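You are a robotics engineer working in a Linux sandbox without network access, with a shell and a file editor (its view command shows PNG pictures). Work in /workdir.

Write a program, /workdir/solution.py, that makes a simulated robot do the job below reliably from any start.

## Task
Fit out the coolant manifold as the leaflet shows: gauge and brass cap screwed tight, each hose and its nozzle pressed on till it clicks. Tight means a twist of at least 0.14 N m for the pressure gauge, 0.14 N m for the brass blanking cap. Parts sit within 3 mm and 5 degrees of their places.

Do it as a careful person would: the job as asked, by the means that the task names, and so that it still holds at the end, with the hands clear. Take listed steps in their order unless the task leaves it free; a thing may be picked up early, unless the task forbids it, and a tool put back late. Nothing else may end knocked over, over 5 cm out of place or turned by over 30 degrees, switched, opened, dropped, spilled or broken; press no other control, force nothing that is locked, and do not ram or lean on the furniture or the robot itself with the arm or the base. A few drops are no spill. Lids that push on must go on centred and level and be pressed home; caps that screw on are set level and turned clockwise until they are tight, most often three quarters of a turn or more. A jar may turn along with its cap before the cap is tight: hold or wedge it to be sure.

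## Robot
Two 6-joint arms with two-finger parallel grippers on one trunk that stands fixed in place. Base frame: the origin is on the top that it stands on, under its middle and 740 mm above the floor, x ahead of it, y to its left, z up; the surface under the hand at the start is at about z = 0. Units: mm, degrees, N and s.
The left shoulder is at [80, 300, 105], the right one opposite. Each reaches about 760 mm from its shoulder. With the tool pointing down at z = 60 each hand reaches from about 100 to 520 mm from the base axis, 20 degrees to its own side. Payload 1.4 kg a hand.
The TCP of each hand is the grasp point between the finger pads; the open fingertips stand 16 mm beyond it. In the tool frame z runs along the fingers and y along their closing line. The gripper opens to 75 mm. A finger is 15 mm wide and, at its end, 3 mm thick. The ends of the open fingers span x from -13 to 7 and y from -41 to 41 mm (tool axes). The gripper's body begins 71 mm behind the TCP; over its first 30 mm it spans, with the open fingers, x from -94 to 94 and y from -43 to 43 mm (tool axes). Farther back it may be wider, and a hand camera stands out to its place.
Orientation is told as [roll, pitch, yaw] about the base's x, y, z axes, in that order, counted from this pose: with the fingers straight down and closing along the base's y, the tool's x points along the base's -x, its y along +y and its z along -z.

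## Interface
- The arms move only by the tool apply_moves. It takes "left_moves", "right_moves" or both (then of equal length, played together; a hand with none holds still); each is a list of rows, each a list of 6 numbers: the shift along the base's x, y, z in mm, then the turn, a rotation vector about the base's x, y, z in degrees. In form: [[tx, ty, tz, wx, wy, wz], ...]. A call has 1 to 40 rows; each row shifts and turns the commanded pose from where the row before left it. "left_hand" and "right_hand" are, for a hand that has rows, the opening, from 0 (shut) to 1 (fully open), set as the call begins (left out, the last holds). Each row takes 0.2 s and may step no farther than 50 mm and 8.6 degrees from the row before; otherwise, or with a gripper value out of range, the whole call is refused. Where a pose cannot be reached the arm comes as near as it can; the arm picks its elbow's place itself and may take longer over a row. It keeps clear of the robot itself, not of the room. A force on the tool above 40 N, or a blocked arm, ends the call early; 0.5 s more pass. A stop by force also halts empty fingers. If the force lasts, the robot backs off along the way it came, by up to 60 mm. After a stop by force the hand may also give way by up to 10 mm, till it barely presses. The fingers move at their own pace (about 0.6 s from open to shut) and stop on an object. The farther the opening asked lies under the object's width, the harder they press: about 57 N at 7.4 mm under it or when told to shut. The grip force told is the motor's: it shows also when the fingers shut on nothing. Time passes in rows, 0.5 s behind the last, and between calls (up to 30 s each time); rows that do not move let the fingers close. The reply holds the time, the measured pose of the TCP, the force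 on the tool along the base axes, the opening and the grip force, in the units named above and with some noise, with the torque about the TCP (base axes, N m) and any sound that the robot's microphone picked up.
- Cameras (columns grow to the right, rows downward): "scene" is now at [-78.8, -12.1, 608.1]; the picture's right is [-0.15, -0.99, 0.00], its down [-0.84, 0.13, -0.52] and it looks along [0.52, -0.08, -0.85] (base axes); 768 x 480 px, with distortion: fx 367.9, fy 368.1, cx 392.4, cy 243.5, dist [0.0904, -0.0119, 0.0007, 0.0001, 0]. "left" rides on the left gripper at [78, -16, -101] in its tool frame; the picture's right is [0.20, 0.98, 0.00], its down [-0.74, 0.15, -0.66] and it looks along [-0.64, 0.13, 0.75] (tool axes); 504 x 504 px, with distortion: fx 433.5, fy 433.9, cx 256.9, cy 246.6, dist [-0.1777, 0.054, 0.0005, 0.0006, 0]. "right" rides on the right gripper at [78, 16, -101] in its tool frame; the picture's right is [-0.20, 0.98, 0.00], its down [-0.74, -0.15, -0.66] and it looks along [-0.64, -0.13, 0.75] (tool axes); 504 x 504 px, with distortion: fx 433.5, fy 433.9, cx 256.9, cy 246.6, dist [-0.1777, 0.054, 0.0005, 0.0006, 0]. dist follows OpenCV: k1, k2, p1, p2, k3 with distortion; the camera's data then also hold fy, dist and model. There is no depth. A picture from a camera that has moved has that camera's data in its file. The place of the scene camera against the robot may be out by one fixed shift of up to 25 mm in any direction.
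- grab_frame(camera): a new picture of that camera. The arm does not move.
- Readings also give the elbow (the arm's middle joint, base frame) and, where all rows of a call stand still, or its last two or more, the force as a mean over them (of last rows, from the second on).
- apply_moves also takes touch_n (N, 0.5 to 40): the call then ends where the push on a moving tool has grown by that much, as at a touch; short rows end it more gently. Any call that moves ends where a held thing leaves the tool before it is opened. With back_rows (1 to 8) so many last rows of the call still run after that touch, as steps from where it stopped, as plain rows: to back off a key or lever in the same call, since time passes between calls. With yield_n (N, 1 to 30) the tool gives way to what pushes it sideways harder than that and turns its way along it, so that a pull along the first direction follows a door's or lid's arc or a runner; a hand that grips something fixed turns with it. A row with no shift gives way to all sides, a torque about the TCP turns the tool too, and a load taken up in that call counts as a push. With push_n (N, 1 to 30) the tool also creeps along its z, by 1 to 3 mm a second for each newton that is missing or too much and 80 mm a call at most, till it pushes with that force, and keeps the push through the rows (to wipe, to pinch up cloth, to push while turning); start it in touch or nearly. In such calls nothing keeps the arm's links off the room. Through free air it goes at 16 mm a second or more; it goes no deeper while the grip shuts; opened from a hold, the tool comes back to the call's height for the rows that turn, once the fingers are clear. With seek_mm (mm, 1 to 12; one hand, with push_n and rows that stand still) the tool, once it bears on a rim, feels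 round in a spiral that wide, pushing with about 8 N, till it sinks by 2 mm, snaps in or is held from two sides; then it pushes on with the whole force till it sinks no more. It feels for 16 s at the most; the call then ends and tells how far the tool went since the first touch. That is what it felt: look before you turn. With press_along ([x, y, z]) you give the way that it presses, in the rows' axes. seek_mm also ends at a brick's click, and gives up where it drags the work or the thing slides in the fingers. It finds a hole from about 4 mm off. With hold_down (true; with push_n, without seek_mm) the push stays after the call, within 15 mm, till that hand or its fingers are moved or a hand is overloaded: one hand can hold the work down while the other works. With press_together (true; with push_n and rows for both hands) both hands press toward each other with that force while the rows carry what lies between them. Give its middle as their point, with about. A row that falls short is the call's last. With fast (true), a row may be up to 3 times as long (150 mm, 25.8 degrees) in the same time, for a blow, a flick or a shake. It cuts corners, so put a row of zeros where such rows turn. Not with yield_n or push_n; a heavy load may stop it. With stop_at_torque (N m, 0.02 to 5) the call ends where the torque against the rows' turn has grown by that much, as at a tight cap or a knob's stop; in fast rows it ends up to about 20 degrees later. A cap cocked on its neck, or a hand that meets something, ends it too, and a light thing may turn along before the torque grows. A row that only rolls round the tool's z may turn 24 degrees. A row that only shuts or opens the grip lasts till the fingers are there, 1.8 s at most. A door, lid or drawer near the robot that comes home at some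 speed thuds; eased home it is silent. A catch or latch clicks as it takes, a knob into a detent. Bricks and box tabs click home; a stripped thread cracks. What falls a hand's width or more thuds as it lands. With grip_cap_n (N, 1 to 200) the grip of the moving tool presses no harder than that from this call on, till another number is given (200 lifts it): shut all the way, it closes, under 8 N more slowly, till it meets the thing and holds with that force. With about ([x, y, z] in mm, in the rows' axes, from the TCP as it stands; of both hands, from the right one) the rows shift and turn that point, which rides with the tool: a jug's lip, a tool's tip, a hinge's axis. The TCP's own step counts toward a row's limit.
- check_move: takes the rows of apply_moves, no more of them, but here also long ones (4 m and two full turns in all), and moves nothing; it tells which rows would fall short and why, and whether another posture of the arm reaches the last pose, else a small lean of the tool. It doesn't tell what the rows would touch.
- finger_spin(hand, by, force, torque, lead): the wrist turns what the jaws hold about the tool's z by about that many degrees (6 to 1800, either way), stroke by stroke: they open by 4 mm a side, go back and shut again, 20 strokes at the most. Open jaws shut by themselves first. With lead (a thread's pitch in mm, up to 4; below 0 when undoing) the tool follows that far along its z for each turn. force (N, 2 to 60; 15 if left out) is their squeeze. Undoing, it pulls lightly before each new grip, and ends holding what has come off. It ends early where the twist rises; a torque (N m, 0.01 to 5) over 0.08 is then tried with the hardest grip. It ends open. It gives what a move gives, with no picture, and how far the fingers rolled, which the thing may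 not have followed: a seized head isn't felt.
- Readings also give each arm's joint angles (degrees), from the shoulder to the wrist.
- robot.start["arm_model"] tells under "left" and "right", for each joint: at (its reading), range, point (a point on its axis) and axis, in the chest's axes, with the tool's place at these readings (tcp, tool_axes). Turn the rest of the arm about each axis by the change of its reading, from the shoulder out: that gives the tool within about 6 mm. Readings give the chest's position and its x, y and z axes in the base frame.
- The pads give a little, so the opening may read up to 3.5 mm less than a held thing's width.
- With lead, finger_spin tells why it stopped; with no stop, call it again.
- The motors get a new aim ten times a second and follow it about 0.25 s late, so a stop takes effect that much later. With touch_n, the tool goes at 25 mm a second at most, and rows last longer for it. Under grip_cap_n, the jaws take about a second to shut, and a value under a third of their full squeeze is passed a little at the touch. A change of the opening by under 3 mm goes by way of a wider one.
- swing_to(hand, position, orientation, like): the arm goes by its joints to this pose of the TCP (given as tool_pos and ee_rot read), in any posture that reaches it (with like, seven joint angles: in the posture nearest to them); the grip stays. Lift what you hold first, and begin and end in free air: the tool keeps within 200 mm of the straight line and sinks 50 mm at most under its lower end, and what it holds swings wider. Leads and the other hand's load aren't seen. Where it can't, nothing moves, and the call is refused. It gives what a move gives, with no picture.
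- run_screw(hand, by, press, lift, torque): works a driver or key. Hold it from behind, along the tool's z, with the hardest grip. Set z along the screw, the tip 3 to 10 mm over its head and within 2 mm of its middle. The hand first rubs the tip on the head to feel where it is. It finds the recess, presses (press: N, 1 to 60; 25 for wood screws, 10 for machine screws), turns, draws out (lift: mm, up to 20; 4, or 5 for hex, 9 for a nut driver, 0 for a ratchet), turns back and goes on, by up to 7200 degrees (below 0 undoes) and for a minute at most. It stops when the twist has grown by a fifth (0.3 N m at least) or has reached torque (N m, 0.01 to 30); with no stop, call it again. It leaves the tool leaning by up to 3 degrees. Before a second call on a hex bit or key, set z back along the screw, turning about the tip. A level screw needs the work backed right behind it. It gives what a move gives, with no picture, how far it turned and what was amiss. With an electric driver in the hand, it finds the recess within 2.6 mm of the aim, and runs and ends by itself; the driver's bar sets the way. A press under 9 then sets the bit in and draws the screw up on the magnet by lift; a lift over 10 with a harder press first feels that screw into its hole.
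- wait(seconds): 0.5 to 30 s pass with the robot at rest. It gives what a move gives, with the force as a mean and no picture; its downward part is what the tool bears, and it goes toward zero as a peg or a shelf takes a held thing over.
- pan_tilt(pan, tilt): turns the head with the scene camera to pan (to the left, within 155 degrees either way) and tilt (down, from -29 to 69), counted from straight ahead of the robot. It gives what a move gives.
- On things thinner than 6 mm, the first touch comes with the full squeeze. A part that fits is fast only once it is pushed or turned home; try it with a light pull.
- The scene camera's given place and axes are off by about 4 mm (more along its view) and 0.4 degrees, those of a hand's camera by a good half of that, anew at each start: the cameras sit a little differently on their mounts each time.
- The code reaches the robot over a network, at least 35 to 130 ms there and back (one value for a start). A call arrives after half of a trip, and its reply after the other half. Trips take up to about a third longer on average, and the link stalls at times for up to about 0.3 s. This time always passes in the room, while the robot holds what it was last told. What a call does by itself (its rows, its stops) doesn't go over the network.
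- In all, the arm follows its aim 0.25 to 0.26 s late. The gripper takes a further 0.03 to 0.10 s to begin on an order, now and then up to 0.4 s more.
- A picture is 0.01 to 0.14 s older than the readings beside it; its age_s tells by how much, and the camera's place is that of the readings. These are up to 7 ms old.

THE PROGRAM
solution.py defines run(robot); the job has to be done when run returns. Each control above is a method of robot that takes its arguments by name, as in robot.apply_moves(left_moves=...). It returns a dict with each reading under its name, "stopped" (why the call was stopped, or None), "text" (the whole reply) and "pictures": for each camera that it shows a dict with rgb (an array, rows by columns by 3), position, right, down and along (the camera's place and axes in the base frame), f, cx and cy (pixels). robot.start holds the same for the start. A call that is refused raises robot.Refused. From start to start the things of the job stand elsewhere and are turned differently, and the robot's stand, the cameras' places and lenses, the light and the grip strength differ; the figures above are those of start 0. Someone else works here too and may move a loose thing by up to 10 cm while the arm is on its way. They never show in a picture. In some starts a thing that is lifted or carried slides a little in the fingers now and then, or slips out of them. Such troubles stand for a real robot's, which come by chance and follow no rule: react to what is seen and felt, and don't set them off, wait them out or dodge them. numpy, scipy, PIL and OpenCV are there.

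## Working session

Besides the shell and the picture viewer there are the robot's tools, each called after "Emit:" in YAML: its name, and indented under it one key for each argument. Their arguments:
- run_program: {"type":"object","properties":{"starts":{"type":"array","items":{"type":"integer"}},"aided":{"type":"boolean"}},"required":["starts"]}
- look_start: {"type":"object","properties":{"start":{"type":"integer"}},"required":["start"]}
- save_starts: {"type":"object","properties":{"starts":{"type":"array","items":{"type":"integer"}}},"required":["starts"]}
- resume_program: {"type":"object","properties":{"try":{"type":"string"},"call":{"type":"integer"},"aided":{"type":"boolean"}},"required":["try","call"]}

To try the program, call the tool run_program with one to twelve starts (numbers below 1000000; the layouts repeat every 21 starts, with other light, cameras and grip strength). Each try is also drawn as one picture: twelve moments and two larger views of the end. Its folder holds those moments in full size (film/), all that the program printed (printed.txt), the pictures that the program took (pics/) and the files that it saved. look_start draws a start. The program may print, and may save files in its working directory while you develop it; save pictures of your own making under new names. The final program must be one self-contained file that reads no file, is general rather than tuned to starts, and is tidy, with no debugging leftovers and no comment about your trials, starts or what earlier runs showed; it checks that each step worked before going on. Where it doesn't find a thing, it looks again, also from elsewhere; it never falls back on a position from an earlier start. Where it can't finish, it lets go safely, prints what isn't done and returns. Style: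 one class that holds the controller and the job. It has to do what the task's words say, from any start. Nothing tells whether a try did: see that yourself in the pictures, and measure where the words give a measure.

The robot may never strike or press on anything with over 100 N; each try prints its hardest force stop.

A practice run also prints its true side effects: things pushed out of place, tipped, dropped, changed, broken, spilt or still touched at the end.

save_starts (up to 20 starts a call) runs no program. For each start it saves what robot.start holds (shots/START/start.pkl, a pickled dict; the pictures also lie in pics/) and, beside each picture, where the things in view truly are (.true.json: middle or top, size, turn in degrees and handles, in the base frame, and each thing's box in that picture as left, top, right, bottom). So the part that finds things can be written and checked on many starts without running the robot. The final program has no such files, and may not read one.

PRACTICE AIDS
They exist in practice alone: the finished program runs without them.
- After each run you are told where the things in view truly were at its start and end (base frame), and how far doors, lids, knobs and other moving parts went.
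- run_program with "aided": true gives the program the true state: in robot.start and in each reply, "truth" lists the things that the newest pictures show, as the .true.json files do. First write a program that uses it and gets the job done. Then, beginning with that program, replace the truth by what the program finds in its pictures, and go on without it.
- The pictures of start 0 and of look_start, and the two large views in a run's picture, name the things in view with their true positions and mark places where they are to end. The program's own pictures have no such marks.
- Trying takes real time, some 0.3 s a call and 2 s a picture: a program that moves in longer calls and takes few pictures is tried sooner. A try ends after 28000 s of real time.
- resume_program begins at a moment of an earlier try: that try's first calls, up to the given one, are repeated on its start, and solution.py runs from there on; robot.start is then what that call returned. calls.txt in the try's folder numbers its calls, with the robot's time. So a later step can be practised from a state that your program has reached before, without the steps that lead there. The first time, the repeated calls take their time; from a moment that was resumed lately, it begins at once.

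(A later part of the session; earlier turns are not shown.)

```bash
cd /workdir; ls runs | tail -40 | tr '\n' ' '; echo; grep -H "SLID" runs/034*/log.txt runs/035*/log.txt runs/037*/log.txt runs/03[0-2]*/log.txt | cut -c6-210 | head -70; cat dev/slips.py; cat dev/ed.py
```

```text
031_start4 031_start5 031_start6 032_start1 033_start25 033_start38 034_start21 034_start22 034_start23 034_start24 034_start25 034_start26 034_start27 034_start28 034_start29 034_start30 034_start31 034_start38 035_start42 035_start44 035_start45 035_start48 035_start50 035_start51 035_start53 035_start57 036_start1 036_start2 036_start3 036_start4 036_start5 036_start6 037_start42 037_start43 037_start45 037_start46 037_start51 037_start53 037_start55 037_start57 
034_start21/log.txt:   SLID 4 0.13 13 [ 0.6 -0.7  8.7] [ 0.6 -0.7  8.7] foot [  -0.3 -100.8   45.5] ('true', [339.0, -321.0, 54.0], 1, 152.0)
034_start21/log.txt:   SLID 31 0.53 51 [ 1.5 -3.  -1. ] [ 1.5 -3.  -1. ] foot [ -2.4  43.6 144.3] ('true', [337.0, -176.0, 160.0], 2, -21.0)
034_start21/log.txt:   SLID 28 0.64 40 [-1.8  2.5 -2.2] [-1.8  2.5 -2.2] foot [  2.3 -38.1  90.3] ('true', [340.0, -262.0, 105.0], 1, -155.0)
034_start22/log.txt:   SLID 13 0.52 26 [ 1.7 -2.2  0.1] [ 1.7 -2.2  0.1] foot [ -5.   43.  145.2] ('true', [335.0, -174.0, 163.0], 9, -55.0)
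034_start23/log.txt:   SLID 23 1.00 35 [1.6 0.5 7.8] [1.6 0.5 7.8] foot [  1.   -1.7 171.2] ('true', [341.0, -224.0, 192.0], 1, 90.0)
034_start23/log.txt:   SLID 7 0.44 16 [-1.1  3.2  3.6] [-1.1  3.2  3.6] foot [ -1.4 -42.6 112.1] ('true', [339.0, -264.0, 131.0], 1, 174.0)
034_start24/log.txt:   SLID 2 0.04 55 [0.9 3.6 1.1] [0.9 3.6 1.1] foot [ -0.9 101.3  65.9] ('true', [340.0, -119.0, 82.0], 1, 13.0)
034_start24/log.txt:   SLID 32 0.48 45 [-0.4  1.5  2.5] [-0.4  1.5  2.5] foot [  2.   43.5 144.3] ('true', [339.0, -174.0, 161.0], 1, -112.0)
034_start24/log.txt:   SLID 26 0.38 40 [ 0.4 -0.   1. ] [ 0.4 -0.   1. ] foot [  0.3  40.5 117.8] ('true', [338.0, -177.0, 135.0], 2, -112.0)
034_start25/log.txt:   SLID 17 0.49 33 [ -4.9  -0.4 -14.9] [ -4.9  -0.4 -14.9] foot [115.4 -62.6  37.8] ('true', [407.0, -286.0, 45.0], 1, -34.0)
034_start25/log.txt:   SLID 7 0.41 20 [-0.1 -0.6  0.2] [-0.1 -0.6  0.2] foot [ -0.4 -46.2 113.3] ('true', [291.0, -267.0, 128.0], 0, 35.0)
034_start26/log.txt:   SLID 36 0.54 51 [0.3 0.4 3.2] [0.3 0.4 3.2] foot [  0.8  40.1 116.6] ('true', [289.0, -177.0, 134.0], 0, 23.0)
034_start28/log.txt:   SLID 33 0.65 51 [-0.   0.9  2.4] [-0.   0.9  2.4] foot [ -1.1 -41.1  72. ] ('true', [287.0, -262.0, 99.0], 1, 94.0)
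034_start31/log.txt:   SLID 43 0.43 63 [-1.2  1.7 -0.9] [-1.2  1.7 -0.9] foot [ 4.9 47.3 78.5] ('true', [344.0, -172.0, 118.0], 1, -115.0)
034_start38/log.txt:   SLID 11 0.46 24 [-0.2  1.4  2.9] [-0.2  1.4  2.9] foot [  0.1 -41.4 112.5] ('true', [267.0, 140.0, 130.0], 1, 137.0)
035_start42/log.txt:   SLID 51 0.48 74 [1.4 0.7 0.8] [1.4 0.7 0.8] foot [ 2.1  2.9 74.5] ('true', [339.0, -218.0, 131.0], 1, -96.0)
035_start42/log.txt:   SLID 8 0.28 21 [-3.1  4.2  5.1] [-3.1  4.2  5.1] foot [-45.7  23.1  29.5] ('true', [289.0, -196.0, 48.0], 0, 20.0)
035_start42/log.txt:   SLID 17 0.24 44 [-0.7  3.4  1.9] [-0.7  3.4  1.9] foot [-164.4  100.5   39.5] ('true', [165.0, -120.0, 57.0], 6, 40.0)
035_start42/log.txt:   SLID 6 0.15 20 [-2.2  3.4  2.7] [-2.2  3.4  2.7] foot [-166.6  211.8   61.2] ('true', [178.0, 1.0, 56.0], 103, -8.0)
035_start44/log.txt:   SLID 26 0.96 48 [ 0.5 -3.   1. ] [ 0.5 -3.   1. ] foot [123.4 169.4  69.5] ('true', [464.0, -54.0, 52.0], 179, -76.0)
035_start44/log.txt:   SLID 58 0.52 86 [-1.6  4.3 -0.6] [-1.6  4.3 -0.6] foot [-226.8 -379.9   50.7] ('true', [101.0, -548.0, 46.0], 90, -166.0)
035_start44/log.txt:   SLID 50 0.66 68 [ 0.3 -0.2 -1.3] [ 0.3 -0.2 -1.3] foot [-181.9 -225.    53.1] ('true', [171.0, -482.0, 47.0], 95, -149.0)
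035_start44/log.txt:   SLID 53 0.45 70 [-1.   2.6  1.1] [-1.   2.6  1.1] foot [ 2.3 40.8 47.1] ('true', [341.0, -179.0, 87.0], 1, -178.0)
035_start45/log.txt:   SLID 4 0.12 22 [-0.1  1.8  1.9] [-0.1  1.8  1.9] foot [  1.4 -96.5  72.2] ('true', [340.0, -317.0, 81.0], 1, -167.0)
035_start45/log.txt:   SLID 21 0.37 46 [-3.7  0.  -0.4] [-3.7  0.  -0.4] foot [102.4 -37.4  34.4] ('true', [441.0, -258.0, 49.0], 0, 167.0)
035_start48/log.txt:   SLID 15 0.42 24 [ 1.3 -0.7 10.6] [ 1.3 -0.7 10.6] foot [  -1.5 -103.8   72.2] ('true', [338.0, -324.0, 81.0], 1, -23.0)
035_start48/log.txt:   SLID 16 0.24 34 [-0.7  0.2 -5.3] [-0.7  0.2 -5.3] foot [  1.1  42.1 143.2] ('true', [339.0, -176.0, 159.0], 1, -69.0)
035_start50/log.txt:   SLID 19 0.32 29 [ 2.1 -4.8 -0. ] [ 2.1 -4.8 -0. ] foot [-118.  -303.9   41.3] ('true', [228.0, -420.0, 58.0], 4, -40.0)
035_start50/log.txt:   SLID 15 0.41 24 [-1.3 -1.7  3.5] [-1.3 -1.7  3.5] foot [174.7 237.3  37.3] ('true', [517.0, 116.0, 89.0], 0, -75.0)
035_start51/log.txt:   SLID 2 0.03 27 [ 2.2 -9.  21.5] [ 2.2 -9.  21.5] foot [ -5.9 -42.6  46.4] ('true', [343.0, -213.0, 71.0], 27, -11.0)
035_start51/log.txt:   SLID 16 0.23 43 [ 0.3 -3.8  5.1] [ 0.3 -3.8  5.1] foot [-152.3   -8.9   49.9] ('true', [205.0, -161.0, 44.0], 100, -74.0)
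035_start51/log.txt:   SLID 19 0.42 33 [0.8 6.8 5.6] [0.8 6.8 5.6] foot [  7.2 -42.5  45.4] ('true', [339.0, -213.0, 78.0], 1, -11.0)
035_start51/log.txt:   SLID 34 0.52 47 [-1.4 -0.4  5.6] [-1.4 -0.4  5.6] foot [86.8  4.2 34.2] ('true', [427.0, -163.0, 51.0], 0, 87.0)
035_start51/log.txt:   SLID 3 0.07 18 [0.5 0.4 1.8] [0.5 0.4 1.8] foot [ -0.5 -43.5  79.9] ('true', [341.0, -210.0, 95.0], 16, 104.0)
035_start51/log.txt:   SLID 22 0.47 33 [-0.8 -0.8  6.9] [-0.8 -0.8  6.9] foot [  0.3 -42.4  91.5] ('true', [342.0, -210.0, 106.0], 12, 104.0)
035_start51/log.txt:   SLID 14 0.33 25 [ 1.1 -3.4  5. ] [ 1.1 -3.4  5. ] foot [ -6.5 -45.3  88.9] ('true', [337.0, -212.0, 105.0], 3, 102.0)
035_start51/log.txt:   SLID 11 0.28 23 [-3.6  6.   1.4] [-3.6  6.   1.4] foot [  3.5 -36.2  88.4] ('true', [342.0, -208.0, 103.0], 30, 97.0)
035_start51/log.txt:   SLID 19 0.42 29 [ 1.6 -5.9 18.1] [ 1.6 -5.9 18.1] foot [ -3.7 -48.8  90.2] ('true', [338.0, -217.0, 103.0], 28, 96.0)
035_start53/log.txt:   SLID 11 0.33 20 [-1.8  2.4  2.3] [-1.8  2.4  2.3] foot [  0.1 -98.3  66.7] ('true', [226.0, 99.0, 76.0], 0, 76.0)
035_start53/log.txt:   SLID 70 0.60 94 [-2.5  3.3 -1.4] [-2.5  3.3 -1.4] foot [-143.4  243.2   45. ] ('true', [318.0, 425.0, 44.0], 90, 108.0)
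035_start53/log.txt:   SLID 6 0.06 85 [ -2.7  -6.3 -11.2] [ -2.7  -6.3 -11.2] foot [ 1.9  1.6 41. ] ('true', [310.0, 171.0, 92.0], 15, -9.0)
035_start53/log.txt:   SLID 24 0.20 76 [-0.8  1.7  3. ] [-0.8  1.7  3. ] foot [ 0.8  0.4 48. ] ('true', [295.0, 168.0, 101.0], 4, -8.0)
035_start53/log.txt:   SLID 27 0.60 42 [1.5 0.2 5.8] [1.5 0.2 5.8] foot [  0.2 -38.8 116.3] ('true', [269.0, 143.0, 131.0], 1, 82.0)
035_start57/log.txt:   SLID 38 0.34 70 [-5.8  0.6 -1.6] [-5.8  0.6 -1.6] foot [ 98.5 171.1  44.5] ('true', [385.0, -58.0, 48.0], 90, -81.0)
035_start57/log.txt:   SLID 11 0.20 19 [-0.6  0.3  3.1] [-0.6  0.3  3.1] foot [  1.1  -1.7 144.4] ('true', [339.0, -220.0, 164.0], 1, 54.0)
035_start57/log.txt:   SLID 13 0.22 31 [ -2.1   7.2 -14.3] [ -2.1   7.2 -14.3] foot [-155.8   65.6   56.9] ('true', [191.0, -142.0, 69.0], 65, 137.0)
037_start42/log.txt:   SLID 61 0.70 82 [-0.4  1.6 -1.6] [-0.4  1.6 -1.6] foot [-103.7   48.7   53.7] ('true', [207.0, -146.0, 51.0], 95, -140.0)
037_start42/log.txt:   SLID 42 0.55 61 [ 1.3 -3.   2. ] [ 1.3 -3.   2. ] foot [ -2.  -38.3  76.9] ('true', [337.0, -259.0, 103.0], 1, 31.0)
037_start43/log.txt:   SLID 9 0.24 35 [-1.5  3.8  5.6] [-1.5  3.8  5.6] foot [-150.    74.8   34. ] ('true', [191.0, -146.0, 46.0], 18, -172.0)
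037_start43/log.txt:   SLID 12 0.38 20 [-3.4  3.7 -1.2] [-3.4  3.7 -1.2] foot [   2.3 -103.    40.5] ('true', [340.0, -320.0, 52.0], 1, 97.0)
037_start45/log.txt:   SLID 48 0.64 70 [ 1.6 -2.7 -0.5] [ 1.6 -2.7 -0.5] foot [ -1.7  -0.9 172.8] ('true', [337.0, -221.0, 193.0], 1, -85.0)
037_start46/log.txt:   SLID 53 0.63 69 [-0.1  4.2  0.4] [-0.1  4.2  0.4] foot [ 11.2 233.2  49.5] ('true', [327.0, 16.0, 46.0], 91, -86.0)
037_start51/log.txt:   SLID 30 0.45 45 [ 1.5 -3.5  0.8] [ 1.5 -3.5  0.8] foot [ -0.1  48.7 143.5] ('true', [337.0, -121.0, 160.0], 1, 117.0)
037_start51/log.txt:   SLID 26 0.41 42 [ 2.2 -2.2  7.8] [ 2.2 -2.2  7.8] foot [ -1.2  43.5 117.5] ('true', [339.0, -127.0, 134.0], 1, 117.0)
037_start51/log.txt:   SLID 25 0.41 41 [-1.9  1.8 -7.8] [-1.9  1.8 -7.8] foot [  3.6  40.1 118.8] ('true', [340.0, -128.0, 135.0], 9, 117.0)
037_start51/log.txt:   SLID 25 0.40 44 [ 0.4 -0.7 -0.5] [ 0.4 -0.7 -0.5] foot [  0.2  42.6 117.9] ('true', [338.0, -126.0, 134.0], 1, 117.0)
037_start53/log.txt:   SLID 28 0.62 44 [ 4.9 -3.9  2.3] [ 4.9 -3.9  2.3] foot [  58.2 -286.1   44.5] ('true', [136.0, -73.0, 53.0], 0, 81.0)
037_start55/log.txt:   SLID 26 0.41 42 [-1.1 -0.8 -1.4] [-1.1 -0.8 -1.4] foot [ -67.5 -340.9   37.2] ('true', [175.0, -463.0, 79.0], 1, -11.0)
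037_start55/log.txt:   SLID 38 0.60 51 [0.1 0.1 0.7] [0.1 0.1 0.7] foot [  0.2 -40.3  73.4] ('true', [240.0, -159.0, 99.0], 1, 78.0)
037_start55/log.txt:   SLID 27 0.59 39 [-2.9  4.7  2.6] [-2.9  4.7  2.6] foot [  73.8 -174.9   40.5] ('true', [311.0, -298.0, 58.0], 1, -40.0)
030_start11/log.txt:   SLID 27 0.75 38 [0.1 0.4 1.9] [0.1 0.4 1.9] foot [-131.5  100.    39. ] ('true', [276.0, 334.0, 48.0], 5, 73.0)
031_start1/log.txt:   SLID 16 0.31 56 [-1.8  8.5  0.1] [-1.8  8.5  0.1] foot [-153.7  175.7   31.7] ('true', [187.0, -44.0, 46.0], 0, -103.0)
031_start13/log.txt:   SLID 9 0.29 16 [0.2 0.5 8.5] [0.2 0.5 8.5] foot [ -1.1 -98.8  72.5] ('true', [237.0, -220.0, 83.0], 1, 22.0)
031_start13/log.txt:   SLID 28 0.64 44 [-0.   0.8  2.1] [-0.   0.8  2.1] foot [  1.  -42.3  72.7] ('true', [240.0, -163.0, 98.0], 1, 85.0)
031_start13/log.txt:   SLID 41 0.57 65 [-4.1  6.4  0. ] [-4.1  6.4  0. ] foot [ -4.7  -6.  181.5] ('true', [231.0, -128.0, 202.0], 1, -122.0)
031_start14/log.txt:   SLID 49 0.67 64 [-0.7  0.5 -3.6] [-0.7  0.5 -3.6] foot [  0.8   0.8 144. ] ('true', [338.0, -220.0, 165.0], 1, 158.0)
031_start14/log.txt:   SLID 27 0.61 42 [ 0.5 -0.2 -1.4] [ 0.5 -0.2 -1.4] foot [  0.5 -44.  115. ] ('true', [339.0, -267.0, 130.0], 1, 176.0)
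031_start17/log.txt:   SLID 31 0.46 47 [ 0.7 -1.   1.9] [ 0.7 -1.   1.9] foot [ -3.1  43.8 142.6] ('true', [325.0, 204.0, 159.0], 1, -104.0)
031_start17/log.txt:   SLID 31 0.47 46 [-0.2  0.2 -0.4] [-0.2  0.2 -0.4] foot [  0.6  42.1 117.5] ('true', [326.0, 200.0, 135.0], 1, -104.0)
031_start19/log.txt:   SLID 8 0.24 32 [-1.7  2.3 -2.9] [-1.7  2.3 -2.9] foot [ -0.4 -39.6  88.1] ('true', [340.0, -162.0, 103.0], 3, -169.0)
import glob,re,sys
for f in sorted(glob.glob(f'/workdir/runs/{sys.argv[1]}*/log.txt')):
    L=open(f).read().split('\n'); g=None; part=''; out=[]; n=0; t=0
    for i,l in enumerate(L):
        if 'LOCATE' in l: part=l.split()[2]
        m=re.search(r' t ([\d.]+) p \[(.*?)\]',l)
        if m: t=float(m.group(1)); p=m.group(2)
        if 'grasped' in l or "_hand': 0.0}" in l: n+='grasped' in l; g=t; done=False
        if g and not done and ('left the tool' in l or 'slipped out' in l): out.append(f'#{n} {part} OUT +{t-g:.1f}s z{float(p.split()[2]):.0f}'); done=True
        if 'SLID' in l and g: out.append(f'#{n} {part} slid +{t-g:.1f}s')
    if out: print(f.split('/')[3],n,'|',' ; '.join(out)[:330])
def sub(f,a,b,n=1):
    f='/workdir/dev/'+f; s=open(f).read(); assert s.count(a)==n,(f,a,s.count(a)); open(f,'w').write(s.replace(a,b))
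def method(f,name,text):
    """replaces a method (or a top-level function) by text"""
    import re
    f='/workdir/dev/'+f; s=open(f).read(); m=re.search(r'^( *)def '+name+r'\(',s,re.M); ind=m.group(1)
    e=re.search(r'\n\n+(?= {0,%d}\S)'%len(ind),s[m.start():]); end=m.start()+e.start()+1 if e else len(s)
    open(f,'w').write(s[:m.start()]+text.strip('\n')+'\n'+s[end:] if text else s[:m.start()]+s[end+1:])
```

```bash
cd /workdir; n=$(grep -n "SLID" runs/037_start43/log.txt | head -1 | cut -d: -f1); sed -n "$((n-14)),$((n+50))p" runs/037_start43/log.txt | cut -c1-230
```

```text
  240 r 3 {'touch_n': 9} t 441.3 p [-82.1  42.6  35. ] F [0.5 1.5 0.4] M [0.0, 0.03, -0.01] o 43.7 0.1 
241 view 36 right - 
   grades share 0.64 match 0.85 shown 0.82 fill 0.96 |
   again [ 1.  -1.  -0.6  2.6  1.4  2.7] [-66.6  14.6  11.6]
  242 r 3 {'touch_n': 9} t 442.8 p [-76.5  30.5  23.1] F [1.1 0.5 0.2] M [-0.01, -0.03, -0.04] o 43.7 0.0 
  243 r 1  t 443.6 p [-78.   30.6  23.3] F [-0.2 -0.6  0. ] M [0.01, -0.01, 0.03] o 43.7 0.0 
  244 r 1 {'right_hand': 0.0} t 444.7 p [-78.3  30.7  23.3] F [-0.4  0.3  0.2] M [0.03, 0.0, 0.0] o 24.6 55.0 
   grasped lean -44 h 14
  245 r 2  t 445.7 p [-79.7  30.2  35.7] up [-33.5  45.4] F [ 0.9 -0.4 -2.1] M [0.03, -0.05, 0.02] o 24.6 55.3 
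  246 r 6  t 447.5 p [-84.4  44.   57.9] up [-33.5  45.3] F [-0.3 -1.4 -0.7] M [-0.02, -0.04, 0.04] o 24.6 54.7 
247 view 37 right placed [ 0.7 -0.   0.   0.1 -0.   0. ]
   hold 22 0.59 25 [ 1.8  2.6 12.2] [0.3 0.5 1.2] foot [-73.4  27.1  45.8] ('true', [262.0, -186.0, 48.0], 89, -144.0)
  249 r 22  t 454.0 p [-147.3   70.1   60.5] up [-2.2  6.6] F [-0.7  0.5 -0.5] M [-0.04, 0.01, 0.04] o 24.6 55.0 
250 view 38 right - 
   SLID 9 0.24 35 [-1.5  3.8  5.6] [-1.5  3.8  5.6] foot [-150.    74.8   34. ] ('true', [191.0, -146.0, 46.0], 18, -172.0)
  251 r 4 {'touch_n': 8} t 455.9 p [-146.1   73.    37. ] up [-2.   4.9] F [ 0.5 -0.5 -0.9] M [0.02, -0.02, 0.03] o 24.6 55.5 
  252 r 1  t 456.7 p [-147.2   72.8   34.9] up [-1.9  5.5] F [-0.1 -0.9 -0.7] M [0.0, 0.02, 0.02] o 24.6 55.3 
  253 r 10 {'push_n': 3, 'press_along': [0, 0, -1]} t 459.3 p [-147.1   74.6   26.9] up [-1.7  4.8] F [ 0.2 -1.3  3.5] M [-0.04, 0.0, 0.02] o 24.6 54.9 
  254 r 3  t 460.6 p [-147.5   74.5   27.1] up [-1.8  5.2] F [ 0.7 -0.1  0.4] M [0.01, 0.01, -0.01] o 24.6 55.1 
  255 r 1 {'right_hand': 0.58} t 461.6 p [-147.3   74.1   26.6] up [-1.8  5.4] F [-0.6  0.5  0.6] M [0.09, 0.05, 0.01] o 43.4 0.0 
  256 r 7  t 463.6 p [-143.    57.6   51.1] F [-1.1  0.1 -0.5] M [0.03, 0.02, -0.02] o 43.4 0.0 
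SET DOWN BRAS(-150,78|1.5)
==== LOCATE brass blanking cap
STATE st256.pkl call 256
  258 r 22  t 469.0 p [  8.1 -79.1 423.6] F [-0.2  1.2  0. ] M [0.01, -0.04, -0.01] o 43.4 0.1 
259 scene 39
   found bras(-145,77|0.8) bras(98,410|0.6) show(50,-299|0.8) wide(-42,-2|0.8) need~103(98,-89|0.7) shor(-209,208|0.8) medi(40,173|0.7) long(90,162|0.8)
   loose show(50,-299|0.8) MEDI^(33,177|1.7) NEED(87,-84|1.8) LONG^(85,163|1.8) WIDE(-42,-1|1.8) SHOR(-209,210|1.7) BRAS(-150,78|1.5)
  261 r 18  t 474.8 p [-158.4   24.6   88.4] F [0.4 0.6 0.7] M [0.0, 0.0, 0.04] o 43.4 0.1 
262 view 40 right - 
   found BRAS(-143,79|1.9) show~75(-45,-13|1.7) shor(47,193|1.2)
   loose show(50,-299|0.8) MEDI^(33,177|1.7) NEED(87,-84|1.8) LONG^(85,163|1.8) WIDE(-42,-1|1.8) SHOR(-209,210|1.7) BRAS(-143,79|1.9)
TRULY brass blanking cap ('true', [196.0, -143.0, 8.0], 0, 177.0)
DIRECT BRAS(-143,79|1.9) 13 cost 1.2 lean 0 h 11 0.7s
  263 r 1 {'right_hand': 0.58} t 477.2 p [-158.3   24.4   88.3] F [ 0.3 -0.7  0.6] M [-0.02, 0.0, 0.02] o 43.4 0.1 
  265 r 9  t 479.9 p [-144.2   77.4   52.4] F [-0.5 -0.7  0.3] M [0.0, 0.01, 0.03] o 43.4 0.0 
266 view 41 right - 
   grades share 0.86 match 0.83 shown 1.00 fill 0.84 |
   again [-0.  -1.6  0.   0.3  0.2 -0. ] [-142.9   77.1    0.2]
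  267 r 3 {'touch_n': 9} t 481.4 p [-144.1   77.    36.4] F [-1.2  1.2  0.5] M [-0.01, 0.01, 0.04] o 43.4 0.1 
268 view 42 right - 
   grades share 0.86 match 0.86 shown 1.00 fill 0.87 |
   again [ 0.2 -0.  -0.   0.3  0.2 -0. ] [-142.7   77.1    0.1]
  269 r 3 {'touch_n': 9} t 482.9 p [-141.8   76.7   20.4] F [-0.5  0.5  1. ] M [-0.05, 0.0, -0.02] o 43.4 0.0 
  270 r 1  t 483.7 p [-143.4   75.    19. ] F [0.8 1.1 0.5] M [0.03, -0.03, -0.01] o 43.4 0.1 
  271 r 1  t 484.6 p [-143.6   75.7   19.5] F [0.3 0.3 0.3] M [-0.02, -0.03, -0.04] o 43.4 0.0 
  272 r 1 {'right_hand': 0.0} t 486.0 p [-143.8   75.8   19.5] F [ 0.2 -0.6  0.6] M [0.01, 0.01, 0.0] o 24.8 54.5 
   grasped lean 0 h 11
  273 r 2  t 487.0 p [-144.    75.6   32.9] up [ 0.5 -0.8] F [-0.1 -0.5 -2. ] M [0.0, -0.02, 0.01] o 24.8 55.3 
  274 r 6  t 488.8 p [-143.5   76.    59.2] up [ 0.4 -0.9] F [-0.8  0.1 -1.4] M [-0.02, 0.01, -0.03] o 24.8 54.8 
275 view 43 right - 
   hold 28 0.88 31 [-0.2 -1.4  4.6] [-1.  -0.9 -0. ] foot [-141.4   77.3   39.9] ('true', [197.0, -143.0, 48.0], 0, 177.0)
   stroke (np.float64(280.0), np.float64(190.0))
  277 r 26  t 496.3 p [ -2.9 -98.   89.4] up [0.1 0.1] F [-1.4  0.3 -0.7] M [-0.02, -0.03, -0.01] o 24.8 54.7 
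278 view 44 right placed [ 0.4 -0.1 -0.1  0.1 -0.   0.1]
   hold 14 0.44 18 [0.1 0.6 8.1] [0. 0. 0.] foot [  -0.9 -100.2   70. ] ('true', [339.0, -320.0, 78.0], 1, 98.0)
  279 r 4  t 498.0 p [ -0.2 -98.4  65.8] up [-0.2  0.2] F [-0.2 -0.6 -0.1] M [0.0, -0.03, 0.0] o 24.8 54.6 
  280 r 1  t 498.9 p [ -3.  -97.9  61.9] up [0.3 0.1] F [0.1 0.5 0. ] M [-0.02, 0.02, -0.01] o 24.8 55.0 
  281 r 1  t 499.7 p [ -2.6 -97.5  62.8] up [0.3 0.1] F [ 0.3  0.1 -0.5] M [0.0, 0.01, 0.05] o 24.8 54.9 
  282 r 1  t 500.5 p [ -2.  -98.2  63.5] up [0.2 0.1] F [-0.5  0.7 -0.6] M [-0.06, -0.04, 0.01] o 24.8 54.8 
283 view 45 right placed [ 0.4  0.  -0.2  0.  -0.1  0.1]
   SLID 12 0.38 20 [-3.4  3.7 -1.2] [-3.4  3.7 -1.2] foot [   2.3 -103.    40.5] ('true', [340.0, -320.0, 52.0], 1, 97.0)
  284 r 1  t 501.7 p [ -3.4 -95.2  66.9] up [-0.4 -0.2] F [-1.8  0.5 -0.5] M [-0.06, -0.01, -0.05] o 24.8 54.9 
  285 r 1  t 502.5 p [ -2.5 -95.4  69.7] up [-0.2 -0.1] F [ 1.   0.2 -0.8] M [-0.03, 0.01, 0.0] o 24.8 55.5 
  286 r 1  t 503.3 p [ -3.6 -95.5  68.4] up [-0.  -0.1] F [-0.3 -0.1 -0.1] M [0.03, -0.07, 0.01] o 24.8 55.1 
```

```bash
cd /workdir; grep -h "^TIGHT" runs/03[0-7]*/log.txt | awk '{print $3}' | sort -n | tr '\n' ' '; echo; grep -H "^TIGHT" runs/037*/log.txt | cut -c6-140; sh dev/story.sh 037_start45 "CHAOS pressure" 70 | cut -c1-330; cat dev/story.sh dev/sum.sh
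```

```text
1072 1076 1076 1077 1078 1078 1078 1078 1078 1079 1079 1079 1079 1079 1079 1080 1080 1080 1080 1080 1080 1080 1080 1080 1080 1080 1081 1081 1081 1081 1081 1081 1082 1082 1082 1082 1082 1083 1083 1083 1084 1084 1085 1085 1085 1087 1088 1088 1089 1089 1092 1092 1093 1093 1095 1097 1099 1102 1102 1107 1112 1114 1117 1117 1142 1252 1260 1264 1272 1356 
037_start42/log.txt:TIGHT turned 1080 foot [-0.2 98.6 34.9] [-0.09, 0.05, 0.65]
037_start42/log.txt:TIGHT turned 1087 foot [  -1.5 -100.2   34.1] [-0.06, 0.09, 0.46]
037_start43/log.txt:TIGHT turned 1082 foot [ 2.  99.1 34.2] [0.01, -0.42, 0.51]
037_start43/log.txt:TIGHT turned 1356 foot [  -2.4 -100.3   32.8] [-0.07, 0.06, 0.44]
037_start45/log.txt:TIGHT turned 1085 foot [  -0.3 -100.8   33.5] [-0.03, 0.03, 0.47]
037_start46/log.txt:TIGHT turned 1083 foot [  0.9 100.3  34.6] [0.0, 0.26, 0.74]
037_start46/log.txt:TIGHT turned 1084 foot [  -1.5 -100.8   34.2] [-0.15, 0.07, 0.47]
037_start51/log.txt:TIGHT turned 1079 foot [ 1.2 98.7 34.7] [0.08, 0.0, 0.45]
037_start51/log.txt:TIGHT turned 1082 foot [  -1.5 -101.3   34.3] [-0.1, 0.14, 0.46]
037_start53/log.txt:TIGHT turned 1076 foot [ 0.5 98.8 34.5] [0.13, 0.04, 0.51]
037_start53/log.txt:TIGHT turned 1081 foot [   1.8 -102.2   34.6] [0.05, 0.18, 0.59]
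037_start55/log.txt:TIGHT turned 1079 foot [ 0.7 98.9 33.6] [-0.09, 0.1, 0.72]
037_start55/log.txt:TIGHT turned 1142 foot [ -5.8 -94.8  33.9] [-0.08, -0.06, 0.49]
037_start57/log.txt:TIGHT turned 1080 foot [ 0.8 98.9 33.8] [-0.19, -0.05, 0.77]
037_start57/log.txt:TIGHT turned 1117 foot [  -0.1 -101.3   34.4] [-0.04, 0.05, 0.5]
CHAOS pressure gauge row 12 of 18 foot [16.7 34.  99.9] tilt 9
GONE pressure gauge 2 0.04 [0. 0.] [477, -227, 17.0], 0, 16.0)
TRULY pressure gauge [477, -227, 17.0], 0, 16.0)
('it is not to be found')
GONE pressure gauge 2 0.06 [0. 0.] [477, -227, 17.0], 0, 16.0)
TRULY pressure gauge [477, -227, 17.0], 0, 16.0)
('it is not to be found')
GONE pressure gauge 2 0.00 [0. 0.] [477, -227, 17.0], 0, 16.0)
TRULY pressure gauge [477, -227, 17.0], 0, 16.0)
('it is not to be found')
TRULY brass blanking cap [235, -186, 8.0], 0, -88.0)
DIRECT BRAS(-103,34|1.8) 11 cost 1.2 lean 0 h 11
   grades share 0.80 match 0.80 shown 1.00 fill 0.90 |
   grades share 0.80 match 0.83 shown 1.00 fill 0.92 |
   grasped lean 0 h 11
TIGHT turned 1085 foot [  -0.3 -100.8   33.5] [-0.03, 0.03, 0.47]
TRULY medium hose [368, -41, 49.0], 0, -101.0)
DIRECT MEDI^(28,179|1.8) 33 cost 2.6 lean 54 h 48
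TRULY short hose [178, -135, 25.0], 0, -49.0)
DIRECT SHOR(-161,86|1.9) 40 cost 1.7 lean 42 h 32
TRULY needle [272, -267, 20.0], 0, 138.0)
DIRECT NEED(-68,-48|1.8) 28 cost 3.2 lean 30 h 13
TRULY shower [443, -166, 16.0], 0, -111.0)
DIRECT SHOW(103,54|1.8) 13 cost 3.1 lean 45 h 28
TRULY wide [455, -257, 14.0], 0, 166.0)
DIRECT WIDE(113,-38|1.8) 1 cost 32.6 lean 35 h 11
REMOVAL WIDE(113,-38|1.8) right 6 lean 38 h 26 to [ -12.9 -304.5    0. ] cost 11 detour 100
   grades share 0.96 match 0.91 shown 1.00 fill 0.94 |
   grades share 0.96 match 0.94 shown 1.00 fill 0.95 |
   grasped lean 38 h 26
CHAOS wide row 9 of 19 foot [  45.5 -189.5   87.2] tilt 4
TRULY wide [384, -478, 8.0], 98, 179.0)
DIRECT WIDE~94(45,-257|1.9) 5 cost 52.5 lean 68 h 9
REMOVAL WIDE~94(45,-257|1.9) right 4 lean 63 h 22 to [ -18.5 -329.4    0. ] cost 13 detour 100
      2    grades share 1.00 match 0.93 shown 1.00 fill 0.96 |
   grasped lean 63 h 22
SET DOWN WIDE(-21,-330|1.5)
TRULY wide [314, -550, 14.0], 0, -103.0)
DIRECT WIDE(-26,-334|1.8) 40 cost 4.7 lean 31 h 13
TRULY long hose [421, -51, 63.0], 0, -101.0)
DIRECT LONG^(82,170|1.8) 28 cost 1.4 lean 33 h 52
   grades share 0.84 match 0.82 shown 1.00 fill 0.78 |
   grades share 0.65 match 0.80 shown 1.00 fill 0.66 |
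   grasped lean 33 h 52
  769 r 15 {'push_n': 15, 'press_along': [0, 0, -1]} t 1627.0 15.2 57.7 ['heard: snap']
TRULY medium hose [368, -41, 49.0], 0, -101.0)
DIRECT MEDI^(29,179|1.9) 32 cost 2.6 lean 43 h 44
   grades share 0.91 match 0.88 shown 1.00 fill 0.79 |
   grades share 0.81 match 0.86 shown 1.00 fill 0.74 |
   grasped lean 43 h 44
CHAOS medium hose row 1 of 11 foot [ 18.9 170.2  53.4] tilt 1
TRULY medium hose [355, -54, 49.0], 0, -87.0)
DIRECT MEDI^(16,166|1.9) 33 cost 2.7 lean 43 h 48
   grades share 0.91 match 0.90 shown 1.00 fill 0.80 |
   grades share 0.80 match 0.86 shown 1.00 fill 0.73 |
   grasped lean 43 h 48
  828 r 15 {'push_n': 15, 'press_along': [0, 0, -1]} t 1711.7 15.3 58.5 ['heard: snap']
TRULY short hose [178, -135, 25.0], 0, -49.0)
DIRECT SHOR(-162,87|1.8) 40 cost 1.8 lean 31 h 32
   grades share 0.98 match 0.93 shown 1.00 fill 0.89 |
   grades share 1.00 match 0.90 shown 1.00 fill 0.82 |
   grasped lean 31 h 32
  861 r 15 {'push_n': 15, 'press_along': [0, 0, -1]} t 1757.2 15.1 58.0 ['heard: snap']
TRULY needle [272, -267, 20.0], 0, 138.0)
DIRECT NEED(-68,-47|1.8) 27 cost 3.3 lean 21 h 13
   grades share 0.90 match 0.90 shown 1.00 fill 0.88 |
   grades share 0.98 match 0.88 shown 1.00 fill 0.78 |
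   grasped lean 21 h 13
CHAOS needle row 2 of 24 foot [-65.7 -38.6  57.1] tilt 1
TRULY needle [295, -292, 7.0], 104, -117.0)
# story.sh RUN FROM_PATTERN N : the decisions after a line
awk -v p="$2" '$0~p{f=1} f' /workdir/runs/$1/log.txt | grep -E "CHAOS|SETBACK|TRULY|STOPPED|REMOVAL|SET DOWN|^DIRECT|grasped|grades|SLID|GONE|TIGHT|snap" | sed "s/('true', //; s/SETBACK Setback//; s/\.0,/,/g; s/ [0-9.]*s$//; s/; the commanded.*//; s/stopped in row//; s/ nozzle//; s/ p \[.*o / /" | grep -v "stopped: chaos" | cut -c1-130 | uniq -c | sed 's/^ *1 //' | head -$3
# sum.sh RUN : short account of each try of a run
for d in $(ls -d /workdir/runs/$1 /workdir/runs/$1_* 2>/dev/null); do echo "#### $(basename $d) $(tail -1 $d/log.txt) slid $(grep -c SLID $d/log.txt)"; grep -h "SETBACK\|GONE\|Error\|REMOVAL\|leant\|force" $d/log.txt | sed "s/('true', //; s/ nozzle//; s/SETBACK Setback//; s/ t [0-9].* o / /" | cut -c1-130 | uniq -c | head -${2:-14}; grep -h "TIGHT" $d/log.txt | cut -d' ' -f3 | xargs echo turned; grep -h AXIS $d/log.txt | sed "s/('true', //; s/ nozzle//; s/AXIS //; s/\.0//g; s/, -*[0-9]*)$//" | tail -3 | xargs -d'\n' echo; tail -1 $d/printed.txt; done
```

```bash
cd /workdir; awk '/CHAOS pressure/{f=1} f' runs/037_start45/log.txt | grep -E "found|loose|scene|view|SETB" | head -42 | cut -c1-260
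```

```text
SETBACK Setback('the move was stopped: chaos')
58 scene 15
   found pres~89(-105,39|0.6) pres~180(-86,506|0.8) bras(-105,34|0.8) bras(95,409|0.6) need(-68,-47|0.7) show(100,54|0.8) wide(112,-37|0.7) shor(-163,85|0.8) medi(34,178|0.7) long(85,170|0.8)
   loose medi(107,168|0.8) shor(-163,85|0.8) wide(112,-37|0.7) LONG^(81,173|1.8) NEED(-68,-47|1.8) MEDI^(29,179|1.9) SHOW(103,54|1.9) BRAS(-104,33|1.8) pres~180(-86,506|0.8) pres~89(-105,39|0.6)
61 view 16 right placed [-0.2  0.6  0.2 -0.1  0.  -0.1]
   found BRAS(-104,35|1.8) SHOW(103,55|1.9) NEED(-67,-47|1.8)
   loose medi(107,168|0.8) shor(-163,85|0.8) wide(112,-37|0.7) LONG^(81,173|1.8) MEDI^(29,179|1.9) pres~180(-86,506|0.8) SHOW(103,55|1.9) BRAS(-104,35|1.8) NEED(-67,-47|1.8)
64 scene 17
   found pres~89(-109,34|0.6) pres~180(-84,508|0.9) pres~180(-85,580|0.9) bras(-105,34|0.7) bras(95,409|0.6) need(-68,-47|0.7) show(100,54|0.8) wide(112,-37|0.7) shor(-163,85|0.8) medi(34,178|0.7) long(85,170|0.8)
   loose medi(107,168|0.8) shor(-163,85|0.8) wide(112,-37|0.7) LONG^(81,173|1.8) MEDI^(29,179|1.9) pres~180(-86,506|0.8) SHOW(103,55|1.9) BRAS(-104,35|1.8) NEED(-67,-47|1.8) pres~180(-85,580|0.9) pres~89(-109,34|0.6)
67 view 18 right placed [ 0.3  1.   0.5 -0.   0.   0.1]
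   found pres~51(119,44|1.1) BRAS(-104,35|1.7) SHOW(103,54|1.8) NEED(-67,-47|1.8) SHOR(-162,87|1.8) MEDI^(29,180|1.8)
   loose wide(112,-37|0.7) LONG^(81,173|1.8) pres~180(-86,506|0.8) pres~180(-85,580|0.9) SHOR(-162,87|1.8) MEDI^(29,180|1.8) NEED(-67,-47|1.8) SHOW(103,54|1.8) BRAS(-104,35|1.7) pres~51(119,44|1.1)
70 view 19 right placed [ 0.2 -0.6  0.5  0.   0.  -0.2]
   found bras~25(186,40|1.0) WIDE(115,-38|1.8) SHOW(103,54|1.9) LONG^(82,169|1.9)
   loose pres~180(-86,506|0.8) pres~180(-85,580|0.9) SHOR(-162,87|1.8) MEDI^(29,180|1.8) NEED(-67,-47|1.8) BRAS(-104,35|1.7) SHOW(103,54|1.9) LONG^(82,169|1.9) WIDE(115,-38|1.8)
73 scene 20
   found pres~89(-109,34|0.6) pres~180(-86,506|0.8) bras(-105,34|0.7) bras(95,409|0.6) need(-68,-47|0.6) show(100,54|0.8) wide(112,-37|0.7) shor(-163,85|0.8) medi(34,178|0.7) long(85,170|0.8)
   loose pres~180(-86,506|0.8) pres~180(-85,580|0.9) SHOR(-162,87|1.8) MEDI^(29,180|1.8) NEED(-67,-47|1.8) BRAS(-104,35|1.7) SHOW(103,54|1.9) LONG^(82,169|1.9) WIDE(115,-38|1.8) pres~89(-109,34|0.6)
76 view 21 right placed [ 0.2  1.   0.4 -0.  -0.  -0.2]
   found BRAS(-104,35|1.8) NEED(-68,-47|1.8) SHOW(103,54|1.9) shor~71(-165,105|1.6)
   loose pres~180(-86,506|0.8) pres~180(-85,580|0.9) SHOR(-162,87|1.8) MEDI^(29,180|1.8) LONG^(82,169|1.9) WIDE(115,-38|1.8) SHOW(103,54|1.9) BRAS(-104,35|1.8) NEED(-68,-47|1.8)
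79 view 22 right - 
   found pres~89(-91,-178|1.1) BRAS(-105,35|1.8) show~63(106,55|1.8) need~97(-64,-38|1.5) SHOR(-162,87|1.8)
   loose pres~180(-86,506|0.8) pres~180(-85,580|0.9) MEDI^(29,180|1.8) LONG^(82,169|1.9) WIDE(115,-38|1.8) SHOW(103,54|1.9) NEED(-68,-47|1.8) SHOR(-162,87|1.8) BRAS(-105,35|1.8) pres~89(-91,-178|1.1)
82 view 23 right placed [0.6 1.  0.2 0.3 0.1 0.1]
   found bras~82(-110,25|0.9)
   loose pres~180(-86,506|0.8) pres~180(-85,580|0.9) MEDI^(29,180|1.8) LONG^(82,169|1.9) WIDE(115,-38|1.8) SHOW(103,54|1.9) NEED(-68,-47|1.8) SHOR(-162,87|1.8) BRAS(-105,35|1.8)
85 view 24 right - 
   found BRAS(-104,33|1.8) NEED(-68,-48|1.7)
   loose pres~180(-86,506|0.8) pres~180(-85,580|0.9) MEDI^(29,180|1.8) LONG^(82,169|1.9) WIDE(115,-38|1.8) SHOW(103,54|1.9) SHOR(-162,87|1.8) BRAS(-104,33|1.8) NEED(-68,-48|1.7)
88 view 25 right - 
   found 
   loose pres~180(-86,506|0.8) pres~180(-85,580|0.9) MEDI^(29,180|1.8) LONG^(82,169|1.9) WIDE(115,-38|1.8) SHOW(103,54|1.9) SHOR(-162,87|1.8) BRAS(-104,33|1.8) NEED(-68,-48|1.7)
91 view 26 right placed [-1.2 -0.9  0.2  0.   0.  -0.1]
   found bras~89(12,-120|1.1) bras~76(-16,-62|1.0)
   loose pres~180(-86,506|0.8) pres~180(-85,580|0.9) MEDI^(29,180|1.8) LONG^(82,169|1.9) WIDE(115,-38|1.8) SHOW(103,54|1.9) SHOR(-162,87|1.8) BRAS(-104,33|1.8) NEED(-68,-48|1.7)
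94 view 27 right placed [-0.5 -0.7  0.5  0.  -0.  -0.2]
   found pres~58(129,60|1.0) pres~51(73,-171|1.1) bras^(184,35|1.0) WIDE(115,-38|1.8) NEED(-68,-48|1.8) SHOW(103,54|1.9)
   loose pres~180(-86,506|0.8) pres~180(-85,580|0.9) MEDI^(29,180|1.8) LONG^(82,169|1.9) SHOR(-162,87|1.8) BRAS(-104,33|1.8) SHOW(103,54|1.9) NEED(-68,-48|1.8) WIDE(115,-38|1.8) pres~51(73,-171|1.1) pres~58(129,60|1.0)
97 view 28 right - 
   found bras~73(-16,-101|0.9) wide^(0,-100|0.8)
```

```bash
cd /workdir; awk '/CHAOS pressure/{f=1} f' runs/037_start45/log.txt | grep -E "found.*PRES|SETB" -B1 | head -30 | cut -c1-200; cat dev/vw.py; cd dev; python3 vw.py 037_start45 15 18 19 27 -full
```

```text
  53 r 1 {'right_hand': 0.0} t 94.4 p [  6.2  85.2 118.1] up [-3.7  0.5] F [ 1.   0.5 -0.6] M [-0.02, -0.01, 0.02] o 0.0 39.3 
SETBACK Setback('the move was stopped: chaos')
--
TRULY pressure gauge ('true', [477.0, -227.0, 17.0], 0, 16.0)
SETBACK Setback('it is not to be found')
--
341 view 103 right - 
   found pres(62,-216|0.8) PRES(136,-9|1.6) WIDE(114,-39|1.9) SHOW(102,52|1.8)
--
TRULY pressure gauge ('true', [477.0, -227.0, 17.0], 0, 16.0)
SETBACK Setback('it is not to be found')
--
461 view 142 right placed [-1.1 -0.8  0.1  0.   0.  -0.1]
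   found PRES(136,-6|1.6) bras^(182,35|1.1) NEED(-69,-48|1.8) SHOW(103,54|1.9) need~99(119,-45|1.8)
--
TRULY pressure gauge ('true', [477.0, -227.0, 17.0], 0, 16.0)
SETBACK Setback('it is not to be found')
--
677 view 193 right - 
   found pres~50(38,116|1.0) PRES(136,-9|1.5) pres~30(65,93|1.0) SHOW(103,54|1.8) WIDE(114,-39|1.9) medi(89,192|1.3)
--
  701 r 1 {'right_hand': 0.0} t 1510.1 p [  19.3 -241.4  124.3] up [-1.4  6.3] F [0.7 0.7 0. ] M [-0.01, 0.01, -0.04] o 0.1 42.7 
SETBACK Setback('the move was stopped: chaos')
--
  797 r 1 {'right_hand': 0.0} t 1664.8 p [ 25.1 128.1 132.7] up [-6.2 -2. ] F [0.2 1.5 0.9] M [0.01, 0.0, 0.0] o 0.1 39.2 
SETBACK Setback('the move was stopped: chaos')
--
  888 r 1 {'right_hand': 0.0} t 1796.8 p [-69.2 -32.9 109.6] up [ 1.  -1.6] F [-1.1 -0.2 -0.9] M [0.02, -0.01, 0.0] o 0.0 44.2 
SETBACK Setback('the move was stopped: chaos')
--
"""vw.py RUN k1 k2 ... [-full]: views with the fits drawn in"""
from dbg import *
def draw(d,size=500,full=False,label=''):
    v=view_of(d); im=image(v); N=d['view'] if not full else d['view']
    hand=d['kind']!='scene'
    if N and not full:
        P=np.vstack([n[0] for n in N]); P=P[((P>0)&(P<504)).all(1)]; c=(P.min(0)+P.max(0))/2; h=max(np.ptp(P,axis=0).max()/2+15,60)
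    else: c=np.array(im.shape[1::-1])/2; h=c.max()
    k=size/2/h*(-1 if hand else 1); A=np.array([[k,0,size/2-k*c[0]],[0,k,size/2-k*c[1]]])
    im=cv2.warpAffine(im,A,(size,size),flags=cv2.INTER_CUBIC if abs(k)>1 else cv2.INTER_AREA)
    for model,found in N[-2:]:
        for x in model@A[:,:2].T+A[:,2]: cv2.circle(im,tuple((x*4).round().astype(int)),4,(0,255,0),-1,cv2.LINE_AA,2)
        for x in found@A[:,:2].T+A[:,2]: cv2.circle(im,tuple((x*4).round().astype(int)),4,(255,0,255),-1,cv2.LINE_AA,2)
    cv2.putText(im,label,(4,18),0,.6,(0,255,255),2); return im
if __name__=='__main__':
    a=[x for x in sys.argv[1:] if x[0]!='-']; full='-full' in sys.argv; ims=[]
    for x in a:
        if not x.isdigit() or len(x)==3 and x[0]=='0': V=load(x); continue
        ims.append(draw(V[int(x)],500 if len(a)<8 else 380,full,x))
    n=3 if len(a)<8 else 4
    while len(ims)%n and len(ims)>n: ims.append(0*ims[0])
    cv2.imwrite('/workdir/tmp/m.png',np.vstack([np.hstack(ims[i:i+n]) for i in range(0,len(ims),n)]))
```

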